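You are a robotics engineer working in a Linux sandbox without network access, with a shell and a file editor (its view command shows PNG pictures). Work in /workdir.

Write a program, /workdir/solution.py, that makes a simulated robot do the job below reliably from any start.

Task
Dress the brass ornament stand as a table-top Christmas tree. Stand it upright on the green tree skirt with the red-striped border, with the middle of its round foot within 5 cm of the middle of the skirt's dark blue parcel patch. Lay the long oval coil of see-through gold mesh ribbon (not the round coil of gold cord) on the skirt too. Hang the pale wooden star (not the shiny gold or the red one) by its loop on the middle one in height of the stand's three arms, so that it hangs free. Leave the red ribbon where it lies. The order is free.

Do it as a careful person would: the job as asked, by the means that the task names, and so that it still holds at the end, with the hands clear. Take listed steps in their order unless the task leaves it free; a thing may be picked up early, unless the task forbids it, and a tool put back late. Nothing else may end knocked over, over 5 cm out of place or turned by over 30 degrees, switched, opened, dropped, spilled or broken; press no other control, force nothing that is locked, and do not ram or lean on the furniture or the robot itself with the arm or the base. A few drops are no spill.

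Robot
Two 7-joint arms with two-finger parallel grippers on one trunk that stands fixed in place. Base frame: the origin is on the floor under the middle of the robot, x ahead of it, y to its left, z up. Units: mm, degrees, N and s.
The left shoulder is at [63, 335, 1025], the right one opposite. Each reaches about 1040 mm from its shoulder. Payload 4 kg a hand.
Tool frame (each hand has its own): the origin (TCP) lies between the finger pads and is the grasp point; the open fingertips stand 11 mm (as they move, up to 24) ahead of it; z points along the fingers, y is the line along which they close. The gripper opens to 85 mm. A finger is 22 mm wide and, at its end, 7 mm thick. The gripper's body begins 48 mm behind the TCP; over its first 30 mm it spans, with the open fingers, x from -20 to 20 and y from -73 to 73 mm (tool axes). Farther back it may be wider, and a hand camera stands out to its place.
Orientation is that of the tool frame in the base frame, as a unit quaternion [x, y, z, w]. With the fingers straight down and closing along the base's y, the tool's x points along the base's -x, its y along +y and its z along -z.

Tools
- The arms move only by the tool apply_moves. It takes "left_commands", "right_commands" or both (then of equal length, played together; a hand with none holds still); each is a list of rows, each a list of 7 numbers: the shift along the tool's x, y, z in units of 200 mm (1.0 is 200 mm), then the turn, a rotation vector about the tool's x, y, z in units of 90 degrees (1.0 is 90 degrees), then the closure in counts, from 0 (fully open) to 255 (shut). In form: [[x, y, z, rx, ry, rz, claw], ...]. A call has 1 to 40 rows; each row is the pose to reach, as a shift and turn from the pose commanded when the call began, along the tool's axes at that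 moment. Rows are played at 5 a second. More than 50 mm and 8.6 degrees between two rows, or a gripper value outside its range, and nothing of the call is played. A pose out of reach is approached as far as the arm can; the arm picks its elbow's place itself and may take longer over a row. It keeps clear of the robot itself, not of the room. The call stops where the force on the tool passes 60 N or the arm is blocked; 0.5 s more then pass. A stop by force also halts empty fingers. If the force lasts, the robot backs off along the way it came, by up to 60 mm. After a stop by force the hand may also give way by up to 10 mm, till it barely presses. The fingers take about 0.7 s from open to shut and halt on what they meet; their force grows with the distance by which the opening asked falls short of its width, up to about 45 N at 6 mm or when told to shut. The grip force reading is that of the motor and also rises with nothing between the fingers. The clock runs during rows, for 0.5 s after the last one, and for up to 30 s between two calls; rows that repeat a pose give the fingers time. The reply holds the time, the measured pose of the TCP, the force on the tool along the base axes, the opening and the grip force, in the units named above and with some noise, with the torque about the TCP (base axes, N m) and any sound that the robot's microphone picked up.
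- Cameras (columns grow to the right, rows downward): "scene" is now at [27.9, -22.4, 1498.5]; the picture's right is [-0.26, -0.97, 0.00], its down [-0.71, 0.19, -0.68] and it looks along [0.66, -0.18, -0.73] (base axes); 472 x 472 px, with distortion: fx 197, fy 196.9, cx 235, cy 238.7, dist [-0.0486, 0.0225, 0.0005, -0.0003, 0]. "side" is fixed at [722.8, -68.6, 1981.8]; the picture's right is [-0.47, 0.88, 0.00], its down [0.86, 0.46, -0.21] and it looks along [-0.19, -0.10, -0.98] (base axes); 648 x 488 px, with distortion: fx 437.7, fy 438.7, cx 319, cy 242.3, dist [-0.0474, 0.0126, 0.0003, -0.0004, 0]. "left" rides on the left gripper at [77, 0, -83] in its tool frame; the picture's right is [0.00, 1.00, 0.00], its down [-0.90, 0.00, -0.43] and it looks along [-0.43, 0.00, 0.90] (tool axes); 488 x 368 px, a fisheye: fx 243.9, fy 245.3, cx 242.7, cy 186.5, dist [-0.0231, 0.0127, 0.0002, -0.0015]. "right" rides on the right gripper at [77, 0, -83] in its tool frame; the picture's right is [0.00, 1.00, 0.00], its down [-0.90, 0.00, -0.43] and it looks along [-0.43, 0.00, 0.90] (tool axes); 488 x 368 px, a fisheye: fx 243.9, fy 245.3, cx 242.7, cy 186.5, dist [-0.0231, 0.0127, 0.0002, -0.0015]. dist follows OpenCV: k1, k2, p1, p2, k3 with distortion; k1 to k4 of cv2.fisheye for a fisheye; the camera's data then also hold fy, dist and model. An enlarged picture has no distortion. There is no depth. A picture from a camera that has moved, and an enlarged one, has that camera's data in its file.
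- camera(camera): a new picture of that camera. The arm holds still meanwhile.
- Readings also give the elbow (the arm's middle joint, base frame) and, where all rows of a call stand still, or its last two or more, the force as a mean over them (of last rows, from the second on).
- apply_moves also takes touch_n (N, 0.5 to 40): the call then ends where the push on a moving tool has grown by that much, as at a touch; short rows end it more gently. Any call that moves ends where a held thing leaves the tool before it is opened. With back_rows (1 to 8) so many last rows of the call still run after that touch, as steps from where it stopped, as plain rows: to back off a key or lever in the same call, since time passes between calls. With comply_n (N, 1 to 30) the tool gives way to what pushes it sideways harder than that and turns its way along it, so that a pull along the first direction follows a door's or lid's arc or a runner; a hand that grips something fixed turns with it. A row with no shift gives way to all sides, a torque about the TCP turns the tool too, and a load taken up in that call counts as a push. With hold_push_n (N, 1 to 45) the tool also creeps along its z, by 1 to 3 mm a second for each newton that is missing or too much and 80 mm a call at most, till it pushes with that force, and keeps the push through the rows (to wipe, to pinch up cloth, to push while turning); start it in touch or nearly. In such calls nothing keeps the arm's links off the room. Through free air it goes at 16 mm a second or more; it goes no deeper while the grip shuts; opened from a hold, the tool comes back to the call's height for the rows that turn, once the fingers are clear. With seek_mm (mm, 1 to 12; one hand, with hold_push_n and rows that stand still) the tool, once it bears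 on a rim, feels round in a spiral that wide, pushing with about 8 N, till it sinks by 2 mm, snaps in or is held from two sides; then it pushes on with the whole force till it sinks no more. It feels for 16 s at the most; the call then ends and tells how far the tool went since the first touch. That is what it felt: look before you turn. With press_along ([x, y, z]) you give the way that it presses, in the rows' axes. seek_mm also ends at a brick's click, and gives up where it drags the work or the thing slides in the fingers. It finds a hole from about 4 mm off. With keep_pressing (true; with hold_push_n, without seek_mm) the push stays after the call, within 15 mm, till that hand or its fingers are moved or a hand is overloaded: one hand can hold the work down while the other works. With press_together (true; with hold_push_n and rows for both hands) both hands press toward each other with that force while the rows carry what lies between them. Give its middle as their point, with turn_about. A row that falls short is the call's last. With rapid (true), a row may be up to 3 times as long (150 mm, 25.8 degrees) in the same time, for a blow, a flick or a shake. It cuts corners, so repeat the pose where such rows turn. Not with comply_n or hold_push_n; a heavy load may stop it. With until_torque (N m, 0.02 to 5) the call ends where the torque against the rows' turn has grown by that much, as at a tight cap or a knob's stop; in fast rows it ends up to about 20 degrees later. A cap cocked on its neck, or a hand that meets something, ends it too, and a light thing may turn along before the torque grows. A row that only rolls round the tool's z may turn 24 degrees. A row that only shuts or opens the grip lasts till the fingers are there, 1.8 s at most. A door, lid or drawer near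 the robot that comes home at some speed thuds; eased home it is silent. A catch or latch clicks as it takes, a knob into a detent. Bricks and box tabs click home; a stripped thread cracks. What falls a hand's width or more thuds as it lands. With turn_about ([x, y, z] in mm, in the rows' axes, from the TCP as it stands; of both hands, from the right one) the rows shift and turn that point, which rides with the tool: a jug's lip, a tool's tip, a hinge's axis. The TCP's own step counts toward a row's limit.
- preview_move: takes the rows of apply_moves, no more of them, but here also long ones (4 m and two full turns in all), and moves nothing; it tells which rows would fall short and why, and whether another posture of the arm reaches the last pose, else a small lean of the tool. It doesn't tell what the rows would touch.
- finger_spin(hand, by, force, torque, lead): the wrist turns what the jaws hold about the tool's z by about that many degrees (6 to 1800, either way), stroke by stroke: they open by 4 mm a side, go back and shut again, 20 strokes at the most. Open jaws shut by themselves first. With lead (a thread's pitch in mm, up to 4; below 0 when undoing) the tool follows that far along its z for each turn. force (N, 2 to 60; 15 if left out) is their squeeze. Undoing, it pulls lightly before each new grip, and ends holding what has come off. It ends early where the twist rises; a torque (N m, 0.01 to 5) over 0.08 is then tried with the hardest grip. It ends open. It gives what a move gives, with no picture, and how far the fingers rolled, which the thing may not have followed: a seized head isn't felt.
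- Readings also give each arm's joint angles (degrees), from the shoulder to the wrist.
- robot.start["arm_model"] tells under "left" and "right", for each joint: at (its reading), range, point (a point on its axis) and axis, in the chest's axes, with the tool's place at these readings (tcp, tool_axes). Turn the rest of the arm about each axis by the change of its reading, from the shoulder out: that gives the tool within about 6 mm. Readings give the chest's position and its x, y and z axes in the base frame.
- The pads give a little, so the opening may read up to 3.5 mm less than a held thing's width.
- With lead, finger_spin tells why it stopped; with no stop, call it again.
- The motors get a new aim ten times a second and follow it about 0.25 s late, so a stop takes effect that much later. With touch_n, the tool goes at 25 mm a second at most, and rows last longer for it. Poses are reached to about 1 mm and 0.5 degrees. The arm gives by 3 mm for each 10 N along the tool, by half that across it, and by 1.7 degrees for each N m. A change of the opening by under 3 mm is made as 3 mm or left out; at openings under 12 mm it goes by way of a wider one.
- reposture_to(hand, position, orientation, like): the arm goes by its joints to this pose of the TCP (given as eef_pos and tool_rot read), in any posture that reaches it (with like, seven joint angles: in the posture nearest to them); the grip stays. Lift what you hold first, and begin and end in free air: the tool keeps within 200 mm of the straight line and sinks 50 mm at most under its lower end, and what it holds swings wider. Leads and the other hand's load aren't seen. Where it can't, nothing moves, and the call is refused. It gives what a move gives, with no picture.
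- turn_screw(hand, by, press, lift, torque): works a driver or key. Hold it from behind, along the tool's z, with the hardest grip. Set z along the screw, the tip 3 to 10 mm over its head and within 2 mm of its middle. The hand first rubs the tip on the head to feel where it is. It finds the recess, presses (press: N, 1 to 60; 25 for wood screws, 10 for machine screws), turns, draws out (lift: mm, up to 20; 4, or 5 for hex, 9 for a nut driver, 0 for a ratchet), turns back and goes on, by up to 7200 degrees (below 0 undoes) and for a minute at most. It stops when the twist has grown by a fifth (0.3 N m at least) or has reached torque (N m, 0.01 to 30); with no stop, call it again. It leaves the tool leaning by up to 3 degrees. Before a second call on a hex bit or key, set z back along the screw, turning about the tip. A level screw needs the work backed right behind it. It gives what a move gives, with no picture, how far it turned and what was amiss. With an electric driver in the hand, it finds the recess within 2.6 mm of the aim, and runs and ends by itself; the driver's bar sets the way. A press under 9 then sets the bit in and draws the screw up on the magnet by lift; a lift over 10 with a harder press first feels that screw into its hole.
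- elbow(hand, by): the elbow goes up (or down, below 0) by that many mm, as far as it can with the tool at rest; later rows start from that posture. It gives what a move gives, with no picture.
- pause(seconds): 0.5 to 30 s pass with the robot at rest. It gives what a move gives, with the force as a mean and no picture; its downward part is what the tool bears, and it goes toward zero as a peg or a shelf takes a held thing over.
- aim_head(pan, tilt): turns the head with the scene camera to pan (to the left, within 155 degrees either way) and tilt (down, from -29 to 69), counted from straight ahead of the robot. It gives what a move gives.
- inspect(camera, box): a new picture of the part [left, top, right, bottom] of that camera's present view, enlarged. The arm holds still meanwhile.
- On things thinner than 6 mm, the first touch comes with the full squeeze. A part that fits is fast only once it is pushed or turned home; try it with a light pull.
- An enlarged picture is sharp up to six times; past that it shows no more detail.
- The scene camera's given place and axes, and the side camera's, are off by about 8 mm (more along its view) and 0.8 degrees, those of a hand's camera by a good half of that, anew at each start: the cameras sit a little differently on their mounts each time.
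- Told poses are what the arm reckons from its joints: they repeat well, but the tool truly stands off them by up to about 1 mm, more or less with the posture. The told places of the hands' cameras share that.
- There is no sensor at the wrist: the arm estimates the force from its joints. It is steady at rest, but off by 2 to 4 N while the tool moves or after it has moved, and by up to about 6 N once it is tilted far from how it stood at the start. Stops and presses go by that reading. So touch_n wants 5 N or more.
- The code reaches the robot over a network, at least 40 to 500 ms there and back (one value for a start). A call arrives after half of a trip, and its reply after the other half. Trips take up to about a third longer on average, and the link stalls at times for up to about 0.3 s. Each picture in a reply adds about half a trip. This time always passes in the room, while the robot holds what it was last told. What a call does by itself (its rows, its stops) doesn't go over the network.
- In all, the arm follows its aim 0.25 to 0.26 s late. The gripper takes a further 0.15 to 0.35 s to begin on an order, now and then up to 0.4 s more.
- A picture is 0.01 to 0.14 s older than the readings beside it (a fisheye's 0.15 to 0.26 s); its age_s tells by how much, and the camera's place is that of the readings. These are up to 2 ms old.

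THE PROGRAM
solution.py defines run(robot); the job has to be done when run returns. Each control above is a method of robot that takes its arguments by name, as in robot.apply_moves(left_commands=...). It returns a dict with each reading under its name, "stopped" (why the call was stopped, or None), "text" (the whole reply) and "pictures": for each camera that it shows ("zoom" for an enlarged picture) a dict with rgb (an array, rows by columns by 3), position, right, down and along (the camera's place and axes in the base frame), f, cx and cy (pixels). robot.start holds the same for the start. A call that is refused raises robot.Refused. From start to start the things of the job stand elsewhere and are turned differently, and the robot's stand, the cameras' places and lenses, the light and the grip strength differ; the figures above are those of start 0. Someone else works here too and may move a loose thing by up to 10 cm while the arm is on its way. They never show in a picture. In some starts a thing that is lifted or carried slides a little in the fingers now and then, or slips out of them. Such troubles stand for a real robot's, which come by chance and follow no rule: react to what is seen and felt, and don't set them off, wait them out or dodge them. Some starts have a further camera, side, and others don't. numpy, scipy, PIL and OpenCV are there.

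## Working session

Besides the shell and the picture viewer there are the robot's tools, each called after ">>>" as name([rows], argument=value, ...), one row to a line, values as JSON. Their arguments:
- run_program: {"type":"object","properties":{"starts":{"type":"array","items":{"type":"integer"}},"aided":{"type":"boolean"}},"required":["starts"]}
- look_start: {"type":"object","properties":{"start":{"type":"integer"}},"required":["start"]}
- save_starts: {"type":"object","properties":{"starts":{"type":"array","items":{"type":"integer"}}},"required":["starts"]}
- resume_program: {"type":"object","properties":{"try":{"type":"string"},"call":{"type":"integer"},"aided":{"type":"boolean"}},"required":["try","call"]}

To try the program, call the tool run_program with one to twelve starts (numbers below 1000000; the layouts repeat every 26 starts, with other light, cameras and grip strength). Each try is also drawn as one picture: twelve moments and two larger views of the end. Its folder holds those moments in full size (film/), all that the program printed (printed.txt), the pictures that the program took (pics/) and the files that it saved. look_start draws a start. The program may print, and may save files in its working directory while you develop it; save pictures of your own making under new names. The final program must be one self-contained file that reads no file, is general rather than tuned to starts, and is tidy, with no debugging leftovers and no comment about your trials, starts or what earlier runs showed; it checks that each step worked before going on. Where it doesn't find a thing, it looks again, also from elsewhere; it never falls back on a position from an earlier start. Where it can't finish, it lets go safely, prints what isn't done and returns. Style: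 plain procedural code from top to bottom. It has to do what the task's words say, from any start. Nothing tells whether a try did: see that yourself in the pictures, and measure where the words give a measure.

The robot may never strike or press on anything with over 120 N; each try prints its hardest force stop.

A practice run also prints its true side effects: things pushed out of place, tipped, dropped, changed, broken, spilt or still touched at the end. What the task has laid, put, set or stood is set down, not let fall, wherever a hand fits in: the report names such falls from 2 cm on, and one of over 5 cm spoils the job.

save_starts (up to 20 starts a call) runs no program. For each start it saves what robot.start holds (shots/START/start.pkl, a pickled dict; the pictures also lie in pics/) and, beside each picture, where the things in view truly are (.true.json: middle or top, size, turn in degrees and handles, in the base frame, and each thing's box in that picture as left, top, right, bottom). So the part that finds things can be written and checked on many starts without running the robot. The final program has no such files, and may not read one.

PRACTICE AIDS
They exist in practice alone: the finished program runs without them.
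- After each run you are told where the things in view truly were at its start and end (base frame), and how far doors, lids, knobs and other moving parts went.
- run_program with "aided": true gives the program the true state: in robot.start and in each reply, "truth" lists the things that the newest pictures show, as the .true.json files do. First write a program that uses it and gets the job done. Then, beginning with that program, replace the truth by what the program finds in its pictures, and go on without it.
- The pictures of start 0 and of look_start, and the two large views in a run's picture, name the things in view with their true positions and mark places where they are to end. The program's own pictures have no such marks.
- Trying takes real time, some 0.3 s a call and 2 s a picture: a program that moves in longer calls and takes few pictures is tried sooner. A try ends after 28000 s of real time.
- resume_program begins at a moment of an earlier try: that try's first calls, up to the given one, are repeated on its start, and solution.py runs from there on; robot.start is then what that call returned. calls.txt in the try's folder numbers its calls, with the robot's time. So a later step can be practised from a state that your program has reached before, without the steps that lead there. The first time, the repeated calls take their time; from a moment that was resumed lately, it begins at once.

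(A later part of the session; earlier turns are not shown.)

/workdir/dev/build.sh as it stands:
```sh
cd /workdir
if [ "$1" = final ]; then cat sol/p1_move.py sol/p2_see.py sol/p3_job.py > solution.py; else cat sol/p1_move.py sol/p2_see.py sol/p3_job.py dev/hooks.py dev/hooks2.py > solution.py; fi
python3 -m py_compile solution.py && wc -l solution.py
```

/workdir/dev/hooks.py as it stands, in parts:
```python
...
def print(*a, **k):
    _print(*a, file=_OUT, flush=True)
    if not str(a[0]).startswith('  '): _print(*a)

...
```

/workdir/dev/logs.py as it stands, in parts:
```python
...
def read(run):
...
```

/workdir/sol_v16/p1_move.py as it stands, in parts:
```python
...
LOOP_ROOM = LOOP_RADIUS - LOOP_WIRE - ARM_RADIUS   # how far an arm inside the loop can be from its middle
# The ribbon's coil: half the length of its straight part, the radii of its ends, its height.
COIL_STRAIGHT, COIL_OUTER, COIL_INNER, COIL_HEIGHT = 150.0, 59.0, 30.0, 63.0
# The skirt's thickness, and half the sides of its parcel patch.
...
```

>>> run_program(starts=[142])

```text
start 142: the program ran to its end; ended at 406 s after 185 calls; force stops 0; side effects: none; picture: runs/038_start142/film.png
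truly, at the start (base frame, mm): brass ornament stand middle [569.0, -385.0, 952.0], turned 129.0 degrees; tree skirt middle [726.0, 65.0, 766.0], its own corners [[579.0, -86.0, 771.0], [580.0, -86.0, 776.0], [579.0, -86.0, 762.0], [579.0, -86.0, 767.0]], 26% lying open; gold wired mesh ribbon middle [708.0, 381.0, 792.0], its own corners [[570.0, 375.0, 760.0], [570.0, 375.0, 823.0], [731.0, 442.0, 823.0], [731.0, 442.0, 760.0]], 14% lying open; wooden star ornament middle [430.0, -103.0, 764.0], turned 180.0 degrees; middle arm of the stand top [527.0, -434.0, 1022.0], turned -26.0 degrees
truly, at the end (base frame, mm): brass ornament stand middle [725.0, 150.0, 962.0], turned 143.0 degrees; tree skirt middle [726.0, 65.0, 766.0], its own corners [[579.0, -86.0, 771.0], [580.0, -86.0, 776.0], [579.0, -86.0, 762.0], [579.0, -86.0, 767.0]], 26% lying open; gold wired mesh ribbon middle [571.0, 90.0, 806.0], its own corners [[622.0, -39.0, 774.0], [628.0, -37.0, 836.0], [499.0, 77.0, 841.0], [496.0, 77.0, 778.0]], 16% lying open; wooden star ornament middle [696.0, 90.0, 978.0], turned -12.0 degrees; middle arm of the stand top [696.0, 92.0, 1032.0], turned -12.0 degrees; gold cord garland middle [514.0, 647.0, 765.0]; red ribbon middle [646.0, 481.0, 762.0], its own corners [[875.0, 512.0, 767.0], [875.0, 449.0, 767.0], [413.0, 449.0, 762.0], [413.0, 512.0, 762.0]], 38% lying open
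truly, parts that move: right back drawer slides from 0 (shut) to 320 (open) mm: 0 at the start, 0 to 0 on the way, 0 at the end; middle back drawer slides from 0 (shut) to 320 (open) mm: 0 at the start, 0 to 0 on the way, 0 at the end
```

View /workdir/runs/038_start142/film.png

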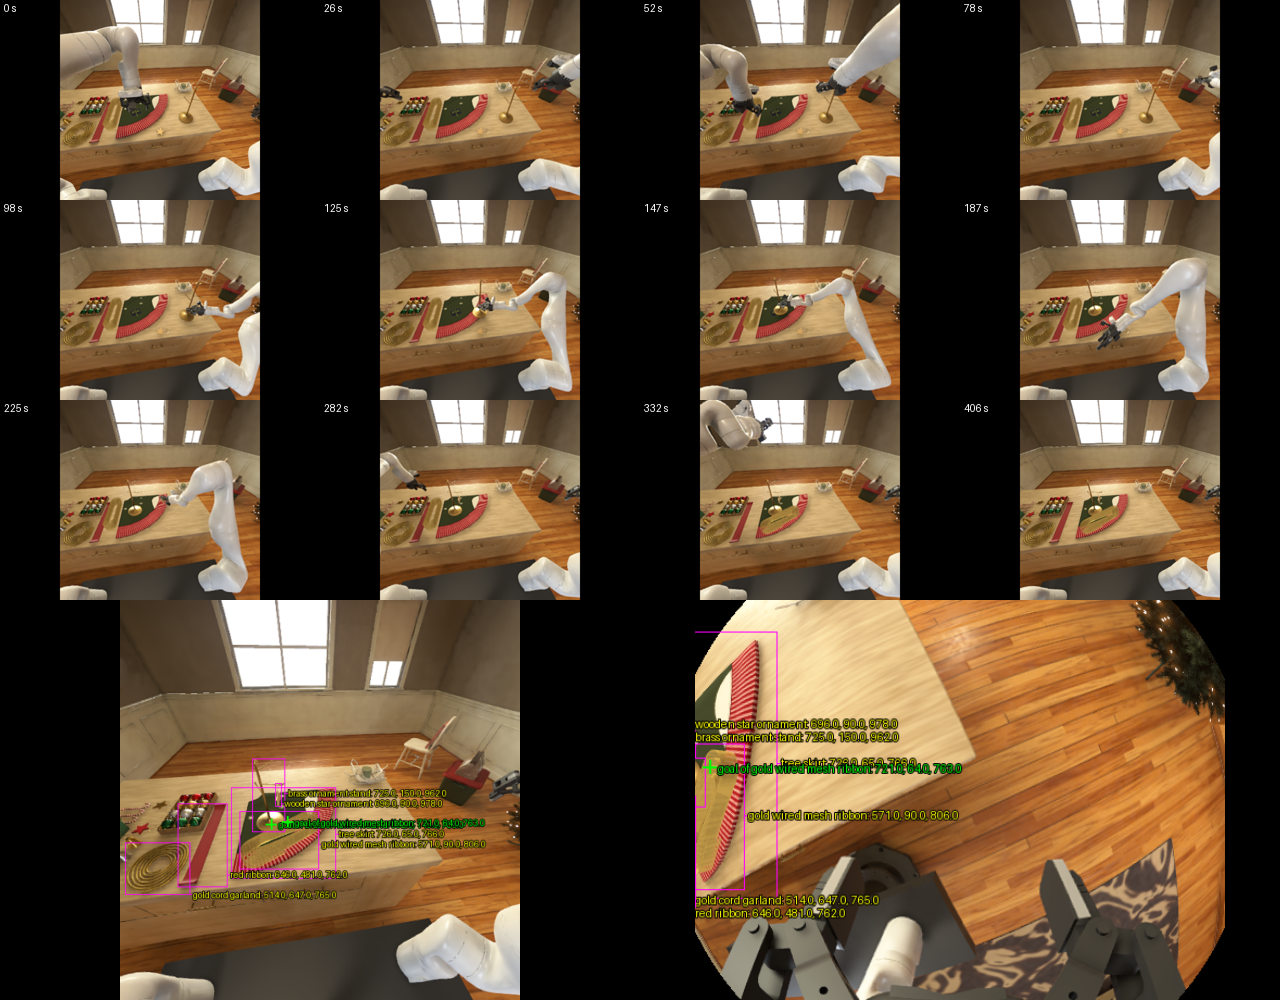

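```bash
cd /workdir && cat runs/038_start142/printed.txt; grep -h '!!' runs/037_*/printed.txt; ls runs/038_start142/film
```

```text
00_0s.png
01_26s.png
02_52s.png
03_78s.png
04_98s.png
05_125s.png
06_147s.png
07_187s.png
08_225s.png
09_282s.png
10_332s.png
11_406s.png
```

```bash
cd /workdir && ls runs/038_start142/pics | tail -12; grep -n '!!' runs/037_*/trace.txt runs/037_*/printed.txt | head -20; cat dev/hooks.py | head -70
```

```text
200_zoom.json
200_zoom.png
201_right.json
201_right.png
202_zoom.json
202_zoom.png
206_right.json
206_right.png
207_zoom.json
207_zoom.png
216_left.json
216_left.png
runs/037_start116/trace.txt:151:  !! dropped star [ 600.8 -217.8  907.4]
runs/037_start116/trace.txt:226:  !! dropped coil [578.1 253.3 954.7]
runs/037_start118/trace.txt:155:  !! dropped star [ 570.3 -142.5  877.4]
runs/037_start118/trace.txt:306:  !! dropped coil [737.6 333.6 963.8]
runs/037_start123/trace.txt:159:  !! dropped star [ 542.8 -129.5  975. ]
runs/037_start123/trace.txt:296:  !! dropped coil [636.4 265.2 941.2]
runs/037_start124/trace.txt:146:  !! dropped star [ 665.7 -169.8  876.8]
runs/037_start124/trace.txt:382:  !! dropped coil [767.3 345.9 955.8]
runs/037_start126/trace.txt:149:  !! dropped star [ 627.9 -165.5  945.2]
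runs/037_start126/trace.txt:222:  !! dropped coil [631.3 265.5 950.4]
runs/037_start128/trace.txt:145:  !! dropped star [ 619.7 -207.3  879.6]
runs/037_start128/trace.txt:296:  !! dropped coil [573.9 214.7 953.5]


# ======================= development hooks =======================
import traceback as _tb, pickle as _pickle, time as _time
np.set_printoptions(precision=1, suppress=True, linewidth=200)
_LOG = []
_OUT = open('trace.txt', 'w'); _print = print
def print(*a, **k):
    _print(*a, file=_OUT, flush=True)
    if not str(a[0]).startswith('  '): _print(*a)

_TRUE = {}
class _Spy:
    def __init__(self, robot):
        self._r = robot; self.Refused = robot.Refused; self.start = robot.start; self.n = 0
        self._truth(robot.start)
    def _truth(self, r):
        for t in r.get('truth', []) or []:
            old = _TRUE.get(t['name'])
            if old and 'centre' in t and t['name'] in ('brass ornament stand', 'wooden star ornament', 'gold wired mesh ribbon', 'tree skirt') and np.linalg.norm(np.array(old['centre']) - t['centre']) > 3:
                print('      ## TRUE', self.n, t['name'], old['centre'], '->', t['centre'], t.get('yaw'), t.get('tilt'))
            _TRUE[t['name']] = t
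    def __getattr__(self, name):
        f = getattr(self._r, name)
        def call(**kw):
            try:
                r = f(**kw)
            except self._r.Refused as e:
                print('   REFUSED', name, e); raise
            self.n += 1
            self._truth(r)
            hand = kw.get('hand') or ('left' if 'left_commands' in kw else 'right' if 'right_commands' in kw else None)
            if hand and name != 'preview_move':
                extra = [l for l in r['text'].split('\n') if l.split(':')[0] not in r and 'allow a turn' not in l]
                print('   #%d t%.0f %s %s p%s q%s F%s o%.1f/%.0f %s %s' % (self.n, r['t'], name[:6], hand[0], np.round(r[hand + '_eef_pos']).astype(int).tolist(), np.round(r[hand + '_joint angles']).astype(int).tolist(), r[hand + '_contact_force'], r[hand + '_opening'], r[hand + '_grip_force'], r['stopped'] or '', ' | '.join(extra)[:200]))
            if r.get('pictures'):
                pic = dict(list(r['pictures'].values())[0])
                pic['rgb'] = cv2.imencode('.png', pic['rgb'])[1]
                _LOG.append(dict(n=self.n, tag=[f.name for f in _tb.extract_stack()[3:-1] if f.name not in ('run','_run_code','_run_module_code','run_path','<module>')], kw=kw, pic=pic, truth={k: v for k, v in _TRUE.items()}, seen=[t['name'] for t in r.get('truth', []) or []],
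                                 now={k: v for k, v in now.items() if k.startswith(('left_', 'right_'))}, world={k: (np.copy(v) if v is not None else None) for k, v in world.items()}))
            return r
        return call
_run = run
def run(robot):
    t0 = _time.process_time()
    try:
        _run(_Spy(robot))
    finally:
        _pickle.dump(_LOG, open('log.pkl', 'wb'))
        print('cpu %.0f s' % (_time.process_time() - t0))
```

```bash
cd /workdir && python3 - <<'E'
import ast, re, collections
src = open('solution.py').read()
t = ast.parse(src)
names = collections.Counter(n.id for n in ast.walk(t) if isinstance(n, ast.Name) and isinstance(n.ctx, ast.Load))
for n in t.body:
    if isinstance(n, ast.FunctionDef):
        if names[n.name] == 0: print('unused function', n.name)
        used = {m.id for m in ast.walk(n) if isinstance(m, ast.Name) and isinstance(m.ctx, ast.Load)}
        for a in n.args.args:
            if a.arg not in used: print('unused arg', n.name, a.arg)
        for m in ast.walk(n):
            if isinstance(m, ast.Name) and isinstance(m.ctx, ast.Store) and m.id not in used and m.id != '_': print('unused local', n.name, m.id)
    if isinstance(n, ast.Assign):
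        for m in ast.walk(n):
            if isinstance(m, ast.Name) and isinstance(m.ctx, ast.Store) and names[m.id] == 0: print('unused const', m.id)
print('longest', max(map(len, src.split('\n'))), 'over 125:', sum(len(l) > 125 for l in src.split('\n')))
print([l for l in src.split('\n') if re.search(r'truth|open\(|pickle|print\(|trial\b|debug|TODO', l)])
E
python3 -m pyflakes solution.py 2>&1 | head
```

```text
unused const COIL_INNER
unused function run
longest 135 over 125: 19
['        print("The robot refused a call:", refusal)', '            print("Not done:", step)']
python3.13: No module named pyflakes
```

```bash
cd /workdir && python3 - <<'E'
from PIL import Image
import glob
fs = sorted(glob.glob('runs/038_start142/pics/*.png'))[-5:]
ims = [Image.open(f).convert('RGB') for f in fs] + [Image.open('runs/038_start142/film/11_406s.png').convert('RGB')]
print(fs, [i.size for i in ims])
W = Image.new('RGB', (3*500, 2*480))
for k, i in enumerate(ims):
    i.thumbnail((500, 480)); W.paste(i, (500*(k%3), 480*(k//3)))
W.save('view/end142.png')
E
```

```text
['runs/038_start142/pics/201_right.png', 'runs/038_start142/pics/202_zoom.png', 'runs/038_start142/pics/206_right.png', 'runs/038_start142/pics/207_zoom.png', 'runs/038_start142/pics/216_left.png'] [(488, 368), (488, 488), (488, 368), (488, 488), (488, 368), (640, 400)]
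```

View /workdir/view/end142.png

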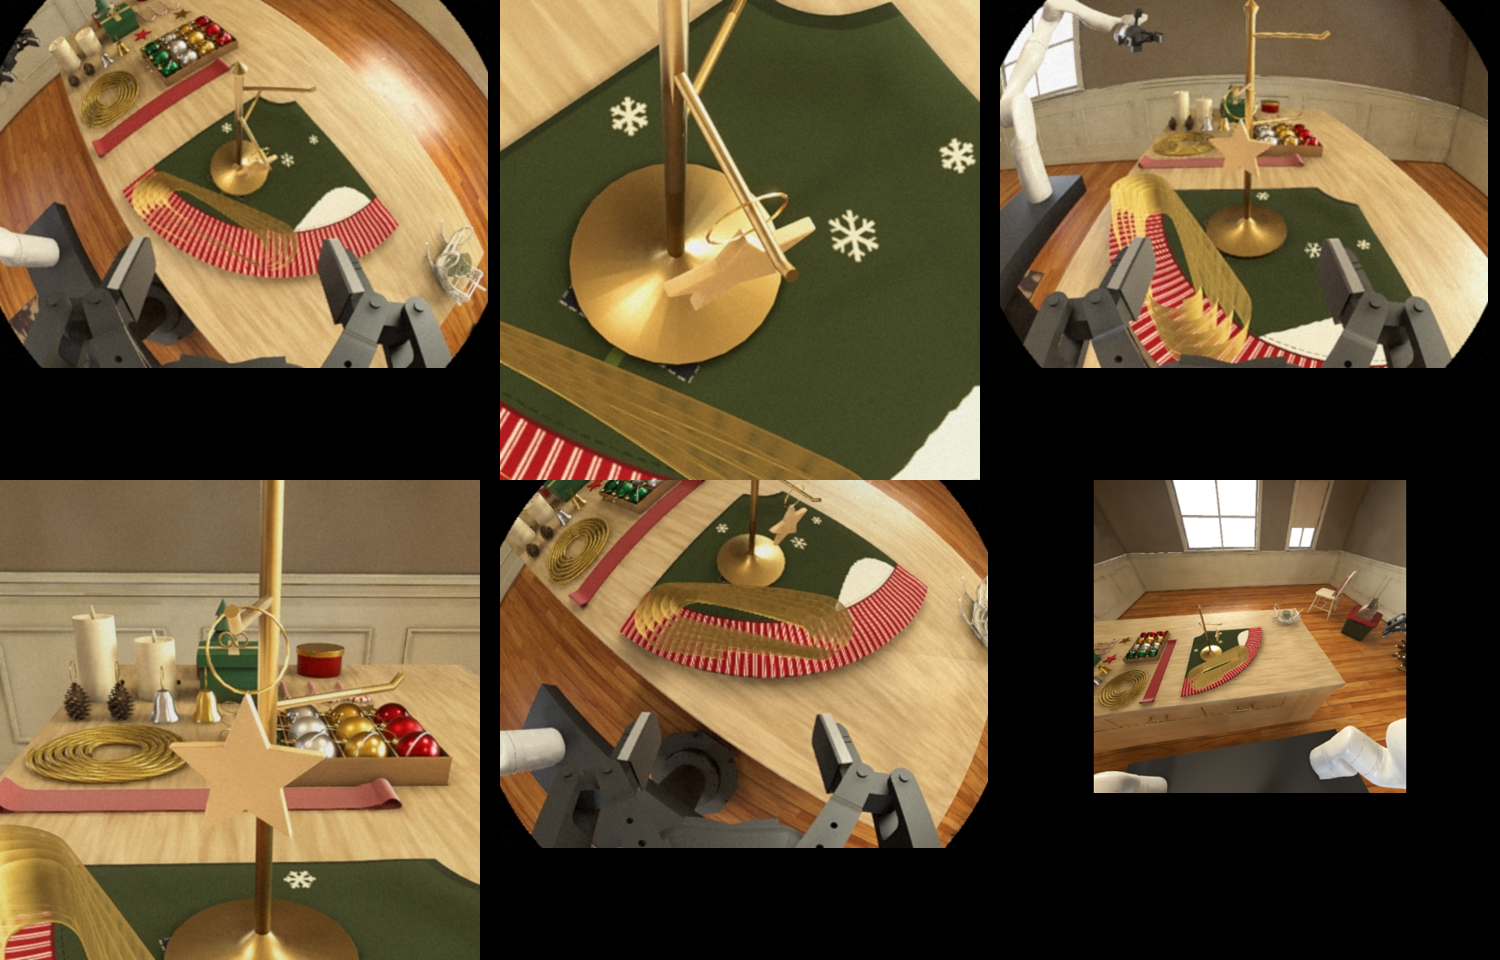

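```bash
cd /workdir && python3 - <<'E'
p='sol/p1_move.py'; s=open(p).read()
s=s.replace("""# The ribbon's coil: half the length of its straight part, the radii of its ends, its height.
COIL_STRAIGHT, COIL_OUTER, COIL_INNER, COIL_HEIGHT = 150.0, 59.0, 30.0, 63.0""","""# The ribbon's coil: half the length of its straight part, the outer radius of its ends, its height.
COIL_STRAIGHT, COIL_OUTER, COIL_HEIGHT = 150.0, 59.0, 63.0""")
open(p,'w').write(s)
E
grep -l '## TRUE' runs/*/trace.txt | wc -l; grep -H '## TRUE.*skirt' runs/*/trace.txt | head; 
for f in $(grep -l '## TRUE' runs/*/trace.txt); do echo -n "$f: "; grep -m1 '## TRUE' $f | cut -c1-130; done | awk '{print $4}' | sort -n | uniq -c | head -12
```

```text
83
runs/015_start58/trace.txt:      ## TRUE 57 tree skirt [776.0, 65.0, 766.0] -> [817.0, 198.0, 772.0] None None
      1 26
     10 27
      5 28
      8 29
      2 30
      1 31
      1 32
      1 33
     14 34
      8 35
      9 36
      9 37
```

```bash
cd /workdir && grep -n -B6 -A6 '## TRUE.*skirt' runs/015_start58/trace.txt | cut -c1-220 | head -40; echo; for f in $(grep -l '## TRUE' runs/*/trace.txt); do grep -m1 '## TRUE' $f | python3 -c "
import sys,re
l=sys.stdin.read(); m=re.findall(r'\[(.*?)\]',l); a,b=[[float(x) for x in s.split(',')] for s in m[:2]]
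d=((a[0]-b[0])**2+(a[1]-b[1])**2)**.5
if d>15 and abs(a[2]-b[2])<8: print('$f',l.strip()[:150])
"; done
```

```text
70-    @ find_post [ 536.  -417.8  763.   174.1] 0.78 ok err [ 0.2  0.   3.  -0.9]
71-   #54 t150 apply_ r p[537, -417, 848] q[37, 58, 18, 102, 58, 63, -151] F[-1.4, -0.6, 2.0] o85.1/0  
72-   #55 t152 apply_ r p[536, -417, 848] q[37, 58, 18, 102, 58, 63, -151] F[-2.6, -0.9, 2.0] o11.5/35  
73-      ## TRUE 56 brass ornament stand [528.0, -433.0, 952.0] -> [528.0, -432.0, 962.0] 60.0 0
74-   #56 t154 apply_ r p[537, -418, 878] q[37, 54, 19, 103, 58, 64, -148] F[-0.8, 0.0, -7.0] o11.5/35  
75-      ## TRUE 57 brass ornament stand [528.0, -432.0, 962.0] -> [762.0, 149.0, 956.0] 132.0 0
76:      ## TRUE 57 tree skirt [776.0, 65.0, 766.0] -> [817.0, 198.0, 772.0] None None
77-      ## TRUE 57 gold wired mesh ribbon [749.0, -47.0, 805.0] -> [853.0, 160.0, 813.0] None None
78-   #57 t163 apply_ r p[748, 162, 946] q[54, 63, 6, 56, 79, 48, -110] F[-1.1, 0.4, -6.4] o11.5/35  
79-      ## TRUE 58 brass ornament stand [762.0, 149.0, 956.0] -> [764.0, 159.0, 955.0] 132.0 1
80-      ## TRUE 58 gold wired mesh ribbon [853.0, 160.0, 813.0] -> [855.0, 163.0, 814.0] None None
81-   #58 t166 apply_ r p[748, 173, 920] q[55, 67, 7, 55, 84, 48, -117] F[-1.8, 2.3, -2.4] o11.5/35 stopped in row 8 (right hand): the arm was blocked; the commanded pose is now the measured one 
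82-   #59 t168 apply_ r p[748, 173, 920] q[55, 67, 7, 55, 84, 48, -117] F[-2.0, 2.5, -0.3] o11.5/35 stopped in row 8 (right hand): the force on the tool changed by as much as was asked; the commanded pose now lies on the
```

```bash
cd /workdir && bash dev/build.sh final && rm -rf sol_v17 && cp -r sol sol_v17 && md5sum solution.py
```

```text
1265 solution.py
4a994b09dc6a3c3ba2125719a352a516  solution.py
```

>>> run_program(starts=[143,144,145,146,147,148,149,150,151,152,153,154])

```text
start 143: the program ran to its end; ended at 443 s after 229 calls; force stops 0; side effects: none; picture: runs/039_start143/film.png
truly, at the start (base frame, mm): brass ornament stand middle [791.0, -424.0, 952.0], turned -66.0 degrees; tree skirt middle [776.0, 15.0, 766.0], its own corners [[629.0, -136.0, 771.0], [630.0, -136.0, 776.0], [629.0, -136.0, 762.0], [629.0, -136.0, 767.0]], 26% lying open; gold wired mesh ribbon middle [758.0, 331.0, 792.0], its own corners [[620.0, 325.0, 760.0], [620.0, 325.0, 823.0], [781.0, 392.0, 823.0], [781.0, 392.0, 760.0]], 14% lying open; wooden star ornament middle [480.0, -153.0, 764.0], turned 180.0 degrees; middle arm of the stand top [843.0, -387.0, 1022.0], turned 139.0 degrees
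truly, at the end (base frame, mm): brass ornament stand middle [777.0, 98.0, 962.0], turned 140.0 degrees; tree skirt middle [776.0, 15.0, 766.0], its own corners [[629.0, -136.0, 771.0], [630.0, -136.0, 776.0], [629.0, -136.0, 762.0], [629.0, -136.0, 767.0]], 26% lying open; gold wired mesh ribbon middle [624.0, 56.0, 805.0], its own corners [[679.0, -73.0, 771.0], [679.0, -73.0, 834.0], [554.0, 51.0, 840.0], [556.0, 53.0, 777.0]], 15% lying open; wooden star ornament middle [746.0, 45.0, 978.0], turned -16.0 degrees; middle arm of the stand top [745.0, 42.0, 1032.0], turned -15.0 degrees; gold cord garland middle [564.0, 597.0, 765.0]; red ribbon middle [696.0, 431.0, 762.0], its own corners [[925.0, 462.0, 767.0], [925.0, 399.0, 767.0], [463.0, 399.0, 762.0], [463.0, 462.0, 762.0]], 38% lying open
truly, parts that move: right back drawer slides from 0 (shut) to 320 (open) mm: 0 at the start, 0 to 0 on the way, 0 at the end; middle back drawer slides from 0 (shut) to 320 (open) mm: 0 at the start, 0 to 0 on the way, 0 at the end

start 144: the program ran to its end; ended at 348 s after 186 calls; force stops 0; side effects: none; picture: runs/039_start144/film.png
truly, at the start (base frame, mm): brass ornament stand middle [556.0, -444.0, 952.0], turned 68.0 degrees; tree skirt middle [676.0, 65.0, 766.0], its own corners [[529.0, -86.0, 771.0], [530.0, -86.0, 776.0], [529.0, -86.0, 762.0], [529.0, -86.0, 767.0]], 26% lying open; gold wired mesh ribbon middle [658.0, 381.0, 792.0], its own corners [[520.0, 375.0, 760.0], [520.0, 375.0, 823.0], [681.0, 442.0, 823.0], [681.0, 442.0, 760.0]], 14% lying open; wooden star ornament middle [380.0, -103.0, 764.0], turned 180.0 degrees; middle arm of the stand top [493.0, -432.0, 1022.0], turned -87.0 degrees
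truly, at the end (base frame, mm): brass ornament stand middle [673.0, 148.0, 962.0], turned 148.0 degrees; tree skirt middle [676.0, 65.0, 766.0], its own corners [[529.0, -86.0, 771.0], [530.0, -86.0, 776.0], [529.0, -86.0, 762.0], [529.0, -86.0, 767.0]], 26% lying open; gold wired mesh ribbon middle [526.0, 86.0, 806.0], its own corners [[595.0, -39.0, 771.0], [595.0, -39.0, 834.0], [455.0, 71.0, 841.0], [450.0, 70.0, 778.0]], 16% lying open; wooden star ornament middle [650.0, 89.0, 978.0], turned -7.0 degrees; middle arm of the stand top [650.0, 88.0, 1032.0], turned -7.0 degrees; gold cord garland middle [464.0, 647.0, 765.0]; red ribbon middle [596.0, 481.0, 762.0], its own corners [[825.0, 512.0, 767.0], [825.0, 449.0, 767.0], [363.0, 449.0, 762.0], [363.0, 512.0, 762.0]], 38% lying open; pine cone ornament middle [375.0, 830.0, 810.0], turned -90.0 degrees; pine cone ornament middle [450.0, 830.0, 810.0], turned -90.0 degrees; banded green bauble middle [668.0, 575.0, 798.0], turned -135.0 degrees; matte green bauble middle [668.0, 646.0, 798.0], turned -135.0 degrees; silver bell ornament middle [525.0, 830.0, 806.0], turned -90.0 degrees
truly, parts that move: right back drawer slides from 0 (shut) to 320 (open) mm: 0 at the start, 0 to 0 on the way, 0 at the end; middle back drawer slides from 0 (shut) to 320 (open) mm: 0 at the start, 0 to 0 on the way, 0 at the end

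start 145: the program ran to its end; ended at 344 s after 180 calls; force stops 0; side effects: none; picture: runs/039_start145/film.png
truly, at the start (base frame, mm): brass ornament stand middle [617.0, -411.0, 952.0], turned 24.0 degrees; tree skirt middle [676.0, 15.0, 766.0], its own corners [[529.0, -136.0, 771.0], [530.0, -136.0, 776.0], [529.0, -136.0, 762.0], [529.0, -136.0, 767.0]], 26% lying open; gold wired mesh ribbon middle [658.0, 331.0, 792.0], its own corners [[520.0, 325.0, 760.0], [520.0, 325.0, 823.0], [681.0, 392.0, 823.0], [681.0, 392.0, 760.0]], 14% lying open; wooden star ornament middle [380.0, -153.0, 764.0], turned 180.0 degrees; middle arm of the stand top [580.0, -359.0, 1022.0], turned -131.0 degrees
truly, at the end (base frame, mm): brass ornament stand middle [668.0, 100.0, 962.0], turned 144.0 degrees; tree skirt middle [676.0, 15.0, 766.0], its own corners [[529.0, -136.0, 771.0], [530.0, -136.0, 776.0], [529.0, -136.0, 762.0], [529.0, -136.0, 767.0]], 26% lying open; gold wired mesh ribbon middle [519.0, 37.0, 806.0], its own corners [[576.0, -90.0, 773.0], [582.0, -88.0, 836.0], [446.0, 24.0, 841.0], [441.0, 23.0, 778.0]], 16% lying open; wooden star ornament middle [641.0, 43.0, 978.0], turned -11.0 degrees; middle arm of the stand top [641.0, 42.0, 1032.0], turned -11.0 degrees; gold cord garland middle [464.0, 597.0, 765.0]; red ribbon middle [596.0, 431.0, 762.0], its own corners [[825.0, 462.0, 767.0], [825.0, 399.0, 767.0], [363.0, 399.0, 762.0], [363.0, 462.0, 762.0]], 38% lying open; pine cone ornament middle [375.0, 780.0, 810.0], turned -90.0 degrees; pine cone ornament middle [450.0, 780.0, 810.0], turned -90.0 degrees; banded green bauble middle [668.0, 525.0, 798.0], turned -135.0 degrees; silver bell ornament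 middle [525.0, 780.0, 806.0], turned -90.0 degrees; matte green bauble middle [668.0, 596.0, 798.0], turned -135.0 degrees
truly, parts that move: right back drawer slides from 0 (shut) to 320 (open) mm: 0 at the start, 0 to 0 on the way, 0 at the end; middle back drawer slides from 0 (shut) to 320 (open) mm: 0 at the start, 0 to 0 on the way, 0 at the end

start 146: the program ran to its end; ended at 380 s after 210 calls; force stops 0; side effects: none; picture: runs/039_start146/film.png
truly, at the start (base frame, mm): brass ornament stand middle [640.0, -380.0, 952.0], turned -106.0 degrees; tree skirt middle [676.0, 15.0, 766.0], its own corners [[529.0, -136.0, 771.0], [530.0, -136.0, 776.0], [529.0, -136.0, 762.0], [529.0, -136.0, 767.0]], 26% lying open; gold wired mesh ribbon middle [658.0, 331.0, 792.0], its own corners [[520.0, 325.0, 760.0], [520.0, 325.0, 823.0], [681.0, 392.0, 823.0], [681.0, 392.0, 760.0]], 14% lying open; wooden star ornament middle [380.0, -153.0, 764.0], turned 180.0 degrees; middle arm of the stand top [704.0, -386.0, 1022.0], turned 99.0 degrees
truly, at the end (base frame, mm): brass ornament stand middle [670.0, 105.0, 962.0], turned 146.0 degrees; tree skirt middle [676.0, 15.0, 766.0], its own corners [[529.0, -136.0, 771.0], [530.0, -136.0, 776.0], [529.0, -136.0, 762.0], [529.0, -136.0, 767.0]], 26% lying open; gold wired mesh ribbon middle [517.0, 43.0, 806.0], its own corners [[564.0, -88.0, 775.0], [570.0, -86.0, 837.0], [451.0, 32.0, 841.0], [452.0, 34.0, 778.0]], 15% lying open; wooden star ornament middle [645.0, 49.0, 978.0], turned -10.0 degrees; middle arm of the stand top [645.0, 46.0, 1032.0], turned -9.0 degrees; gold cord garland middle [464.0, 597.0, 765.0]; pine cone ornament middle [375.0, 780.0, 810.0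], turned -90.0 degrees; red ribbon middle [596.0, 431.0, 762.0], its own corners [[825.0, 462.0, 767.0], [825.0, 399.0, 767.0], [363.0, 399.0, 762.0], [363.0, 462.0, 762.0]], 38% lying open; pine cone ornament middle [450.0, 780.0, 810.0], turned -90.0 degrees; banded green bauble middle [668.0, 525.0, 798.0], turned -135.0 degrees; silver bell ornament middle [525.0, 780.0, 806.0], turned -90.0 degrees; matte green bauble middle [668.0, 596.0, 798.0], turned -135.0 degrees
truly, parts that move: right back drawer slides from 0 (shut) to 320 (open) mm: 0 at the start, 0 to 0 on the way, 0 at the end; middle back drawer slides from 0 (shut) to 320 (open) mm: 0 at the start, 0 to 0 on the way, 0 at the end

start 147: the program ran to its end; ended at 414 s after 191 calls; force stops 0; side effects: none; picture: runs/039_start147/film.png
truly, at the start (base frame, mm): brass ornament stand middle [729.0, -311.0, 952.0], turned -127.0 degrees; tree skirt middle [776.0, 65.0, 766.0], its own corners [[629.0, -86.0, 771.0], [630.0, -86.0, 776.0], [629.0, -86.0, 762.0], [629.0, -86.0, 767.0]], 26% lying open; gold wired mesh ribbon middle [758.0, 381.0, 792.0], its own corners [[620.0, 375.0, 760.0], [620.0, 375.0, 823.0], [781.0, 442.0, 823.0], [781.0, 442.0, 760.0]], 14% lying open; wooden star ornament middle [480.0, -103.0, 764.0], turned 180.0 degrees; middle arm of the stand top [787.0, -340.0, 1022.0], turned 78.0 degrees
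truly, at the end (base frame, mm): brass ornament stand middle [775.0, 150.0, 962.0], turned 150.0 degrees; tree skirt middle [776.0, 65.0, 766.0], its own corners [[629.0, -86.0, 771.0], [630.0, -86.0, 776.0], [629.0, -86.0, 762.0], [629.0, -86.0, 767.0]], 26% lying open; gold wired mesh ribbon middle [617.0, 108.0, 806.0], its own corners [[675.0, -21.0, 771.0], [676.0, -21.0, 834.0], [546.0, 107.0, 841.0], [550.0, 109.0, 778.0]], 15% lying open; wooden star ornament middle [755.0, 88.0, 978.0], turned -6.0 degrees; middle arm of the stand top [755.0, 89.0, 1032.0], turned -5.0 degrees; gold cord garland middle [564.0, 647.0, 765.0]; red ribbon middle [696.0, 481.0, 762.0], its own corners [[925.0, 512.0, 767.0], [925.0, 449.0, 767.0], [463.0, 449.0, 762.0], [463.0, 512.0, 762.0]], 38% lying open
truly, parts that move: right back drawer slides from 0 (shut) to 320 (open) mm: 0 at the start, 0 to 0 on the way, 0 at the end; middle back drawer slides from 0 (shut) to 320 (open) mm: 0 at the start, 0 to 0 on the way, 0 at the end

start 148: the program ran to its end; ended at 343 s after 172 calls; force stops 0; side effects: none; picture: runs/039_start148/film.png
truly, at the start (base frame, mm): brass ornament stand middle [577.0, -382.0, 952.0], turned 80.0 degrees; tree skirt middle [676.0, -35.0, 766.0], its own corners [[529.0, -186.0, 771.0], [530.0, -186.0, 776.0], [529.0, -186.0, 762.0], [529.0, -186.0, 767.0]], 26% lying open; gold wired mesh ribbon middle [658.0, 281.0, 792.0], its own corners [[520.0, 275.0, 760.0], [520.0, 275.0, 823.0], [681.0, 342.0, 823.0], [681.0, 342.0, 760.0]], 14% lying open; wooden star ornament middle [380.0, -203.0, 764.0], turned 180.0 degrees; middle arm of the stand top [512.0, -384.0, 1022.0], turned -75.0 degrees
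truly, at the end (base frame, mm): brass ornament stand middle [674.0, 47.0, 962.0], turned 145.0 degrees; tree skirt middle [676.0, -35.0, 766.0], its own corners [[529.0, -186.0, 771.0], [530.0, -186.0, 776.0], [529.0, -186.0, 762.0], [529.0, -186.0, 767.0]], 26% lying open; gold wired mesh ribbon middle [507.0, 10.0, 806.0], its own corners [[545.0, -123.0, 775.0], [551.0, -120.0, 838.0], [440.0, 6.0, 841.0], [442.0, 7.0, 778.0]], 15% lying open; wooden star ornament middle [647.0, -12.0, 978.0], turned -10.0 degrees; middle arm of the stand top [647.0, -12.0, 1032.0], turned -10.0 degrees; gold cord garland middle [464.0, 547.0, 765.0]; red ribbon middle [596.0, 381.0, 762.0], its own corners [[825.0, 412.0, 767.0], [825.0, 349.0, 767.0], [363.0, 349.0, 762.0], [363.0, 412.0, 762.0]], 38% lying open; banded green bauble middle [668.0, 475.0, 798.0], turned -135.0 degrees; matte green bauble middle [668.0, 546.0, 798.0], turned -135.0 degrees; pine cone ornament middle [450.0, 730.0, 810.0], turned -90.0 degrees; pine cone ornament middle [375.0, 730.0, 810.0], turned -90.0 degrees; shiny green bauble middle [668.0, 616.0, 798.0], turned -135.0 degrees; silver bell ornament middle [525.0, 730.0, 806.0], turned -90.0 degrees
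truly, parts that move: right back drawer slides from 0 (shut) to 320 (open) mm: 0 at the start, 0 to 0 on the way, 0 at the end; middle back drawer slides from 0 (shut) to 320 (open) mm: 0 at the start, 0 to 0 on the way, 0 at the end

start 149: the program ran to its end; ended at 309 s after 173 calls; force stops 0; side effects: none; picture: runs/039_start149/film.png
truly, at the start (base frame, mm): brass ornament stand middle [559.0, -397.0, 952.0], turned 34.0 degrees; tree skirt middle [776.0, 66.0, 766.0], its own corners [[629.0, -86.0, 771.0], [630.0, -85.0, 776.0], [629.0, -86.0, 762.0], [629.0, -86.0, 767.0]], 26% lying open; gold wired mesh ribbon middle [758.0, 382.0, 792.0], its own corners [[619.0, 375.0, 760.0], [619.0, 375.0, 823.0], [781.0, 442.0, 823.0], [781.0, 442.0, 760.0]], 14% lying open; wooden star ornament middle [480.0, -103.0, 764.0], turned -180.0 degrees; middle arm of the stand top [514.0, -351.0, 1022.0], turned -121.0 degrees
truly, at the end (base frame, mm): brass ornament stand middle [765.0, 143.0, 962.0], turned 140.0 degrees; tree skirt middle [776.0, 66.0, 766.0], its own corners [[629.0, -86.0, 771.0], [630.0, -85.0, 776.0], [629.0, -86.0, 762.0], [629.0, -86.0, 767.0]], 26% lying open; gold wired mesh ribbon middle [606.0, 109.0, 806.0], its own corners [[665.0, -20.0, 772.0], [669.0, -18.0, 835.0], [526.0, 105.0, 841.0], [526.0, 106.0, 778.0]], 15% lying open; wooden star ornament middle [734.0, 88.0, 978.0], turned -14.0 degrees; middle arm of the stand top [733.0, 87.0, 1032.0], turned -15.0 degrees; gold cord garland middle [564.0, 648.0, 765.0]; red ribbon middle [696.0, 481.0, 762.0], its own corners [[925.0, 512.0, 767.0], [925.0, 449.0, 767.0], [463.0, 450.0, 762.0], [463.0, 512.0, 762.0]], 38% lying open
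truly, parts that move: right back drawer slides from 0 (shut) to 320 (open) mm: 0 at the start, 0 to 0 on the way, 0 at the end; middle back drawer slides from 0 (shut) to 320 (open) mm: 0 at the start, 0 to 0 on the way, 0 at the end

start 150: the program ran to its end; ended at 324 s after 175 calls; force stops 0; side effects: none; picture: runs/039_start150/film.png
truly, at the start (base frame, mm): brass ornament stand middle [798.0, -410.0, 952.0], turned 59.0 degrees; tree skirt middle [776.0, 65.0, 766.0], its own corners [[629.0, -86.0, 771.0], [630.0, -86.0, 776.0], [629.0, -86.0, 762.0], [629.0, -86.0, 767.0]], 26% lying open; gold wired mesh ribbon middle [758.0, 381.0, 792.0], its own corners [[620.0, 375.0, 760.0], [620.0, 375.0, 823.0], [781.0, 442.0, 823.0], [781.0, 442.0, 760.0]], 14% lying open; wooden star ornament middle [480.0, -103.0, 764.0], turned 180.0 degrees; middle arm of the stand top [737.0, -388.0, 1022.0], turned -96.0 degrees
truly, at the end (base frame, mm): brass ornament stand middle [772.0, 144.0, 962.0], turned 141.0 degrees; tree skirt middle [776.0, 65.0, 766.0], its own corners [[629.0, -86.0, 771.0], [630.0, -86.0, 776.0], [629.0, -86.0, 762.0], [629.0, -86.0, 767.0]], 26% lying open; gold wired mesh ribbon middle [621.0, 93.0, 806.0], its own corners [[692.0, -29.0, 771.0], [692.0, -29.0, 834.0], [548.0, 79.0, 841.0], [544.0, 79.0, 778.0]], 16% lying open; wooden star ornament middle [742.0, 88.0, 978.0], turned -15.0 degrees; middle arm of the stand top [742.0, 86.0, 1032.0], turned -14.0 degrees; gold cord garland middle [564.0, 647.0, 765.0]; red ribbon middle [696.0, 481.0, 762.0], its own corners [[925.0, 512.0, 767.0], [925.0, 449.0, 767.0], [463.0, 449.0, 762.0], [463.0, 512.0, 762.0]], 38% lying open
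truly, parts that move: right back drawer slides from 0 (shut) to 320 (open) mm: 0 at the start, 0 to 0 on the way, 0 at the end; middle back drawer slides from 0 (shut) to 320 (open) mm: 0 at the start, 0 to 0 on the way, 0 at the end

start 151: the program ran to its end; ended at 311 s after 181 calls; force stops 0; side effects: none; picture: runs/039_start151/film.png
truly, at the start (base frame, mm): brass ornament stand middle [580.0, -595.0, 952.0], turned 79.0 degrees; tree skirt middle [726.0, -35.0, 766.0], its own corners [[579.0, -186.0, 771.0], [580.0, -186.0, 776.0], [579.0, -186.0, 762.0], [579.0, -186.0, 767.0]], 26% lying open; gold wired mesh ribbon middle [708.0, 281.0, 792.0], its own corners [[570.0, 275.0, 760.0], [570.0, 275.0, 823.0], [731.0, 342.0, 823.0], [731.0, 342.0, 760.0]], 14% lying open; wooden star ornament middle [430.0, -203.0, 764.0], turned 180.0 degrees; middle arm of the stand top [515.0, -596.0, 1022.0], turned -76.0 degrees
truly, at the end (base frame, mm): brass ornament stand middle [724.0, 43.0, 962.0], turned 142.0 degrees; tree skirt middle [726.0, -35.0, 766.0], its own corners [[579.0, -186.0, 771.0], [580.0, -186.0, 776.0], [579.0, -186.0, 762.0], [579.0, -186.0, 767.0]], 26% lying open; gold wired mesh ribbon middle [564.0, 10.0, 806.0], its own corners [[621.0, -119.0, 771.0], [623.0, -118.0, 834.0], [488.0, 6.0, 841.0], [490.0, 8.0, 778.0]], 15% lying open; wooden star ornament middle [695.0, -12.0, 978.0], turned -14.0 degrees; middle arm of the stand top [695.0, -14.0, 1032.0], turned -13.0 degrees; gold cord garland middle [514.0, 547.0, 765.0]; red ribbon middle [646.0, 381.0, 762.0], its own corners [[875.0, 412.0, 767.0], [875.0, 349.0, 767.0], [413.0, 349.0, 762.0], [413.0, 412.0, 762.0]], 38% lying open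; pine cone ornament middle [500.0, 730.0, 810.0], turned -90.0 degrees; pine cone ornament middle [425.0, 730.0, 810.0], turned -90.0 degrees; banded green bauble middle [718.0, 475.0, 798.0], turned -135.0 degrees; matte green bauble middle [718.0, 546.0, 798.0], turned -135.0 degrees; silver bell ornament middle [575.0, 730.0, 806.0], turned -90.0 degrees; shiny green bauble middle [718.0, 616.0, 798.0], turned -135.0 degrees; gold bell ornament middle [650.0, 730.0, 806.0], turned -90.0 degrees; banded silver bauble middle [789.0, 475.0, 798.0], turned -135.0 degrees; matte silver bauble middle [789.0, 546.0, 798.0], turned -135.0 degrees
truly, parts that move: right back drawer slides from 0 (shut) to 320 (open) mm: 0 at the start, 0 to 0 on the way, 0 at the end; middle back drawer slides from 0 (shut) to 320 (open) mm: 0 at the start, 0 to 0 on the way, 0 at the end

start 152: the program ran to its end; ended at 361 s after 172 calls; force stops 0; side effects: none; picture: runs/039_start152/film.png
truly, at the start (base frame, mm): brass ornament stand middle [471.0, -336.0, 952.0], turned 3.0 degrees; tree skirt middle [726.0, 15.0, 766.0], its own corners [[579.0, -136.0, 771.0], [580.0, -136.0, 776.0], [579.0, -136.0, 762.0], [579.0, -136.0, 767.0]], 26% lying open; gold wired mesh ribbon middle [708.0, 331.0, 792.0], its own corners [[570.0, 325.0, 760.0], [570.0, 325.0, 823.0], [731.0, 392.0, 823.0], [731.0, 392.0, 760.0]], 14% lying open; wooden star ornament middle [430.0, -153.0, 764.0], turned 180.0 degrees; middle arm of the stand top [456.0, -274.0, 1022.0], turned -152.0 degrees
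truly, at the end (base frame, mm): brass ornament stand middle [720.0, 97.0, 962.0], turned 134.0 degrees; tree skirt middle [726.0, 15.0, 766.0], its own corners [[579.0, -136.0, 771.0], [580.0, -136.0, 776.0], [579.0, -136.0, 762.0], [579.0, -136.0, 767.0]], 26% lying open; gold wired mesh ribbon middle [561.0, 71.0, 806.0], its own corners [[622.0, -57.0, 771.0], [622.0, -57.0, 834.0], [482.0, 67.0, 841.0], [485.0, 69.0, 778.0]], 15% lying open; wooden star ornament middle [683.0, 44.0, 978.0], turned -22.0 degrees; middle arm of the stand top [683.0, 44.0, 1032.0], turned -21.0 degrees; gold cord garland middle [514.0, 597.0, 765.0]; red ribbon middle [646.0, 431.0, 762.0], its own corners [[875.0, 462.0, 767.0], [875.0, 399.0, 767.0], [413.0, 399.0, 762.0], [413.0, 462.0, 762.0]], 38% lying open
truly, parts that move: right back drawer slides from 0 (shut) to 320 (open) mm: 0 at the start, 0 to 0 on the way, 0 at the end; middle back drawer slides from 0 (shut) to 320 (open) mm: 0 at the start, 0 to 0 on the way, 0 at the end

start 153: the program ran to its end; ended at 380 s after 213 calls; force stops 0; side effects: none; picture: runs/039_start153/film.png
truly, at the start (base frame, mm): brass ornament stand middle [575.0, -451.0, 952.0], turned -46.0 degrees; tree skirt middle [726.0, 65.0, 766.0], its own corners [[579.0, -86.0, 771.0], [580.0, -86.0, 776.0], [579.0, -86.0, 762.0], [579.0, -86.0, 767.0]], 26% lying open; gold wired mesh ribbon middle [708.0, 381.0, 792.0], its own corners [[570.0, 375.0, 760.0], [570.0, 375.0, 823.0], [731.0, 442.0, 823.0], [731.0, 442.0, 760.0]], 14% lying open; wooden star ornament middle [430.0, -103.0, 764.0], turned 180.0 degrees; middle arm of the stand top [612.0, -398.0, 1022.0], turned 159.0 degrees
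truly, at the end (base frame, mm): brass ornament stand middle [720.0, 147.0, 962.0], turned 143.0 degrees; tree skirt middle [726.0, 65.0, 766.0], its own corners [[579.0, -86.0, 771.0], [580.0, -86.0, 776.0], [579.0, -86.0, 762.0], [579.0, -86.0, 767.0]], 26% lying open; gold wired mesh ribbon middle [576.0, 90.0, 806.0], its own corners [[643.0, -34.0, 771.0], [643.0, -35.0, 834.0], [505.0, 75.0, 841.0], [501.0, 75.0, 778.0]], 16% lying open; wooden star ornament middle [692.0, 91.0, 978.0], turned -12.0 degrees; middle arm of the stand top [691.0, 89.0, 1032.0], turned -12.0 degrees; gold cord garland middle [514.0, 647.0, 765.0]; red ribbon middle [646.0, 481.0, 762.0], its own corners [[875.0, 512.0, 767.0], [875.0, 449.0, 767.0], [413.0, 449.0, 762.0], [413.0, 512.0, 762.0]], 38% lying open
truly, parts that move: right back drawer slides from 0 (shut) to 320 (open) mm: 0 at the start, 0 to 0 on the way, 0 at the end; middle back drawer slides from 0 (shut) to 320 (open) mm: 0 at the start, 0 to 0 on the way, 0 at the end

start 154: the program ran to its end; ended at 291 s after 167 calls; force stops 0; side effects: none; picture: runs/039_start154/film.png
truly, at the start (base frame, mm): brass ornament stand middle [733.0, -442.0, 952.0], turned 159.0 degrees; tree skirt middle [726.0, 16.0, 766.0], its own corners [[579.0, -136.0, 771.0], [580.0, -135.0, 776.0], [579.0, -136.0, 762.0], [579.0, -136.0, 767.0]], 26% lying open; gold wired mesh ribbon middle [708.0, 332.0, 792.0], its own corners [[569.0, 325.0, 760.0], [569.0, 325.0, 823.0], [731.0, 392.0, 823.0], [731.0, 392.0, 760.0]], 14% lying open; wooden star ornament middle [430.0, -153.0, 764.0], turned -180.0 degrees; middle arm of the stand top [722.0, -506.0, 1022.0], turned 4.0 degrees
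truly, at the end (base frame, mm): brass ornament stand middle [718.0, 96.0, 962.0], turned 143.0 degrees; tree skirt middle [726.0, 16.0, 766.0], its own corners [[579.0, -136.0, 771.0], [580.0, -135.0, 776.0], [579.0, -136.0, 762.0], [579.0, -136.0, 767.0]], 26% lying open; gold wired mesh ribbon middle [561.0, 61.0, 806.0], its own corners [[618.0, -68.0, 772.0], [620.0, -67.0, 835.0], [483.0, 55.0, 841.0], [485.0, 56.0, 778.0]], 15% lying open; wooden star ornament middle [691.0, 40.0, 978.0], turned -13.0 degrees; middle arm of the stand top [689.0, 38.0, 1032.0], turned -12.0 degrees; gold cord garland middle [514.0, 598.0, 765.0]; red ribbon middle [646.0, 431.0, 762.0], its own corners [[875.0, 462.0, 767.0], [875.0, 399.0, 767.0], [413.0, 400.0, 762.0], [413.0, 462.0, 762.0]], 38% lying open
truly, parts that move: right back drawer slides from 0 (shut) to 320 (open) mm: 0 at the start, 0 to 0 on the way, 0 at the end; middle back drawer slides from 0 (shut) to 320 (open) mm: 0 at the start, 0 to 0 on the way, 0 at the end
```

```bash
cd /workdir && cat > dev/foot.py <<'E'
import sys, numpy as np
for l in sys.stdin:
    n, sx, sy, yaw, kx, ky = map(float, l.split())
    foot = np.array([sx, sy]) + 17.5*np.array([np.cos(np.radians(yaw)), np.sin(np.radians(yaw))])
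    print(int(n), 'foot to patch %.0f mm' % np.linalg.norm(foot - [kx-34, ky+84]), end='; ')
E
python3 dev/foot.py <<'E'
143 777 98 140 776 15
144 673 148 148 676 65
145 668 100 144 676 15
146 670 105 146 676 15
147 775 150 150 776 65
148 674 47 145 676 -35
149 765 143 140 776 66
150 772 144 141 776 65
151 724 43 142 726 -35
152 720 97 134 726 15
153 720 147 143 726 65
154 718 96 143 726 16
E
echo; cat runs/039_*/printed.txt | sort | uniq -c; head -5 runs/039_start143/calls.txt
cat > dev/ends2.py <<'E'
import sys, glob
from PIL import Image, ImageDraw
runs = sys.argv[1:]
W = Image.new('RGB', (4*400, ((len(runs)+3)//4)*300))
for k, r in enumerate(runs):
    f = sorted(glob.glob(r + '/pics/*_left.png'))[-1]
    i = Image.open(f).convert('RGB').crop((84, 0, 404, 240)).resize((400, 300), Image.LANCZOS)
    ImageDraw.Draw(i).text((4, 4), r[-12:], fill='yellow')
    W.paste(i, (400*(k%4), 300*(k//4)))
W.save('view/ends.png')
E
python3 dev/ends2.py runs/039_*
```

```text
143 foot to patch 24 mm; 144 foot to patch 18 mm; 145 foot to patch 16 mm; 146 foot to patch 21 mm; 147 foot to patch 20 mm; 148 foot to patch 19 mm; 149 foot to patch 10 mm; 150 foot to patch 17 mm; 151 foot to patch 19 mm; 152 foot to patch 19 mm; 153 foot to patch 16 mm; 154 foot to patch 14 mm; 
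1 1.9 s apply_moves
2 3.6 s apply_moves
3 7.6 s reposture_to
4 11.0 s reposture_to
5 14.6 s reposture_to
```

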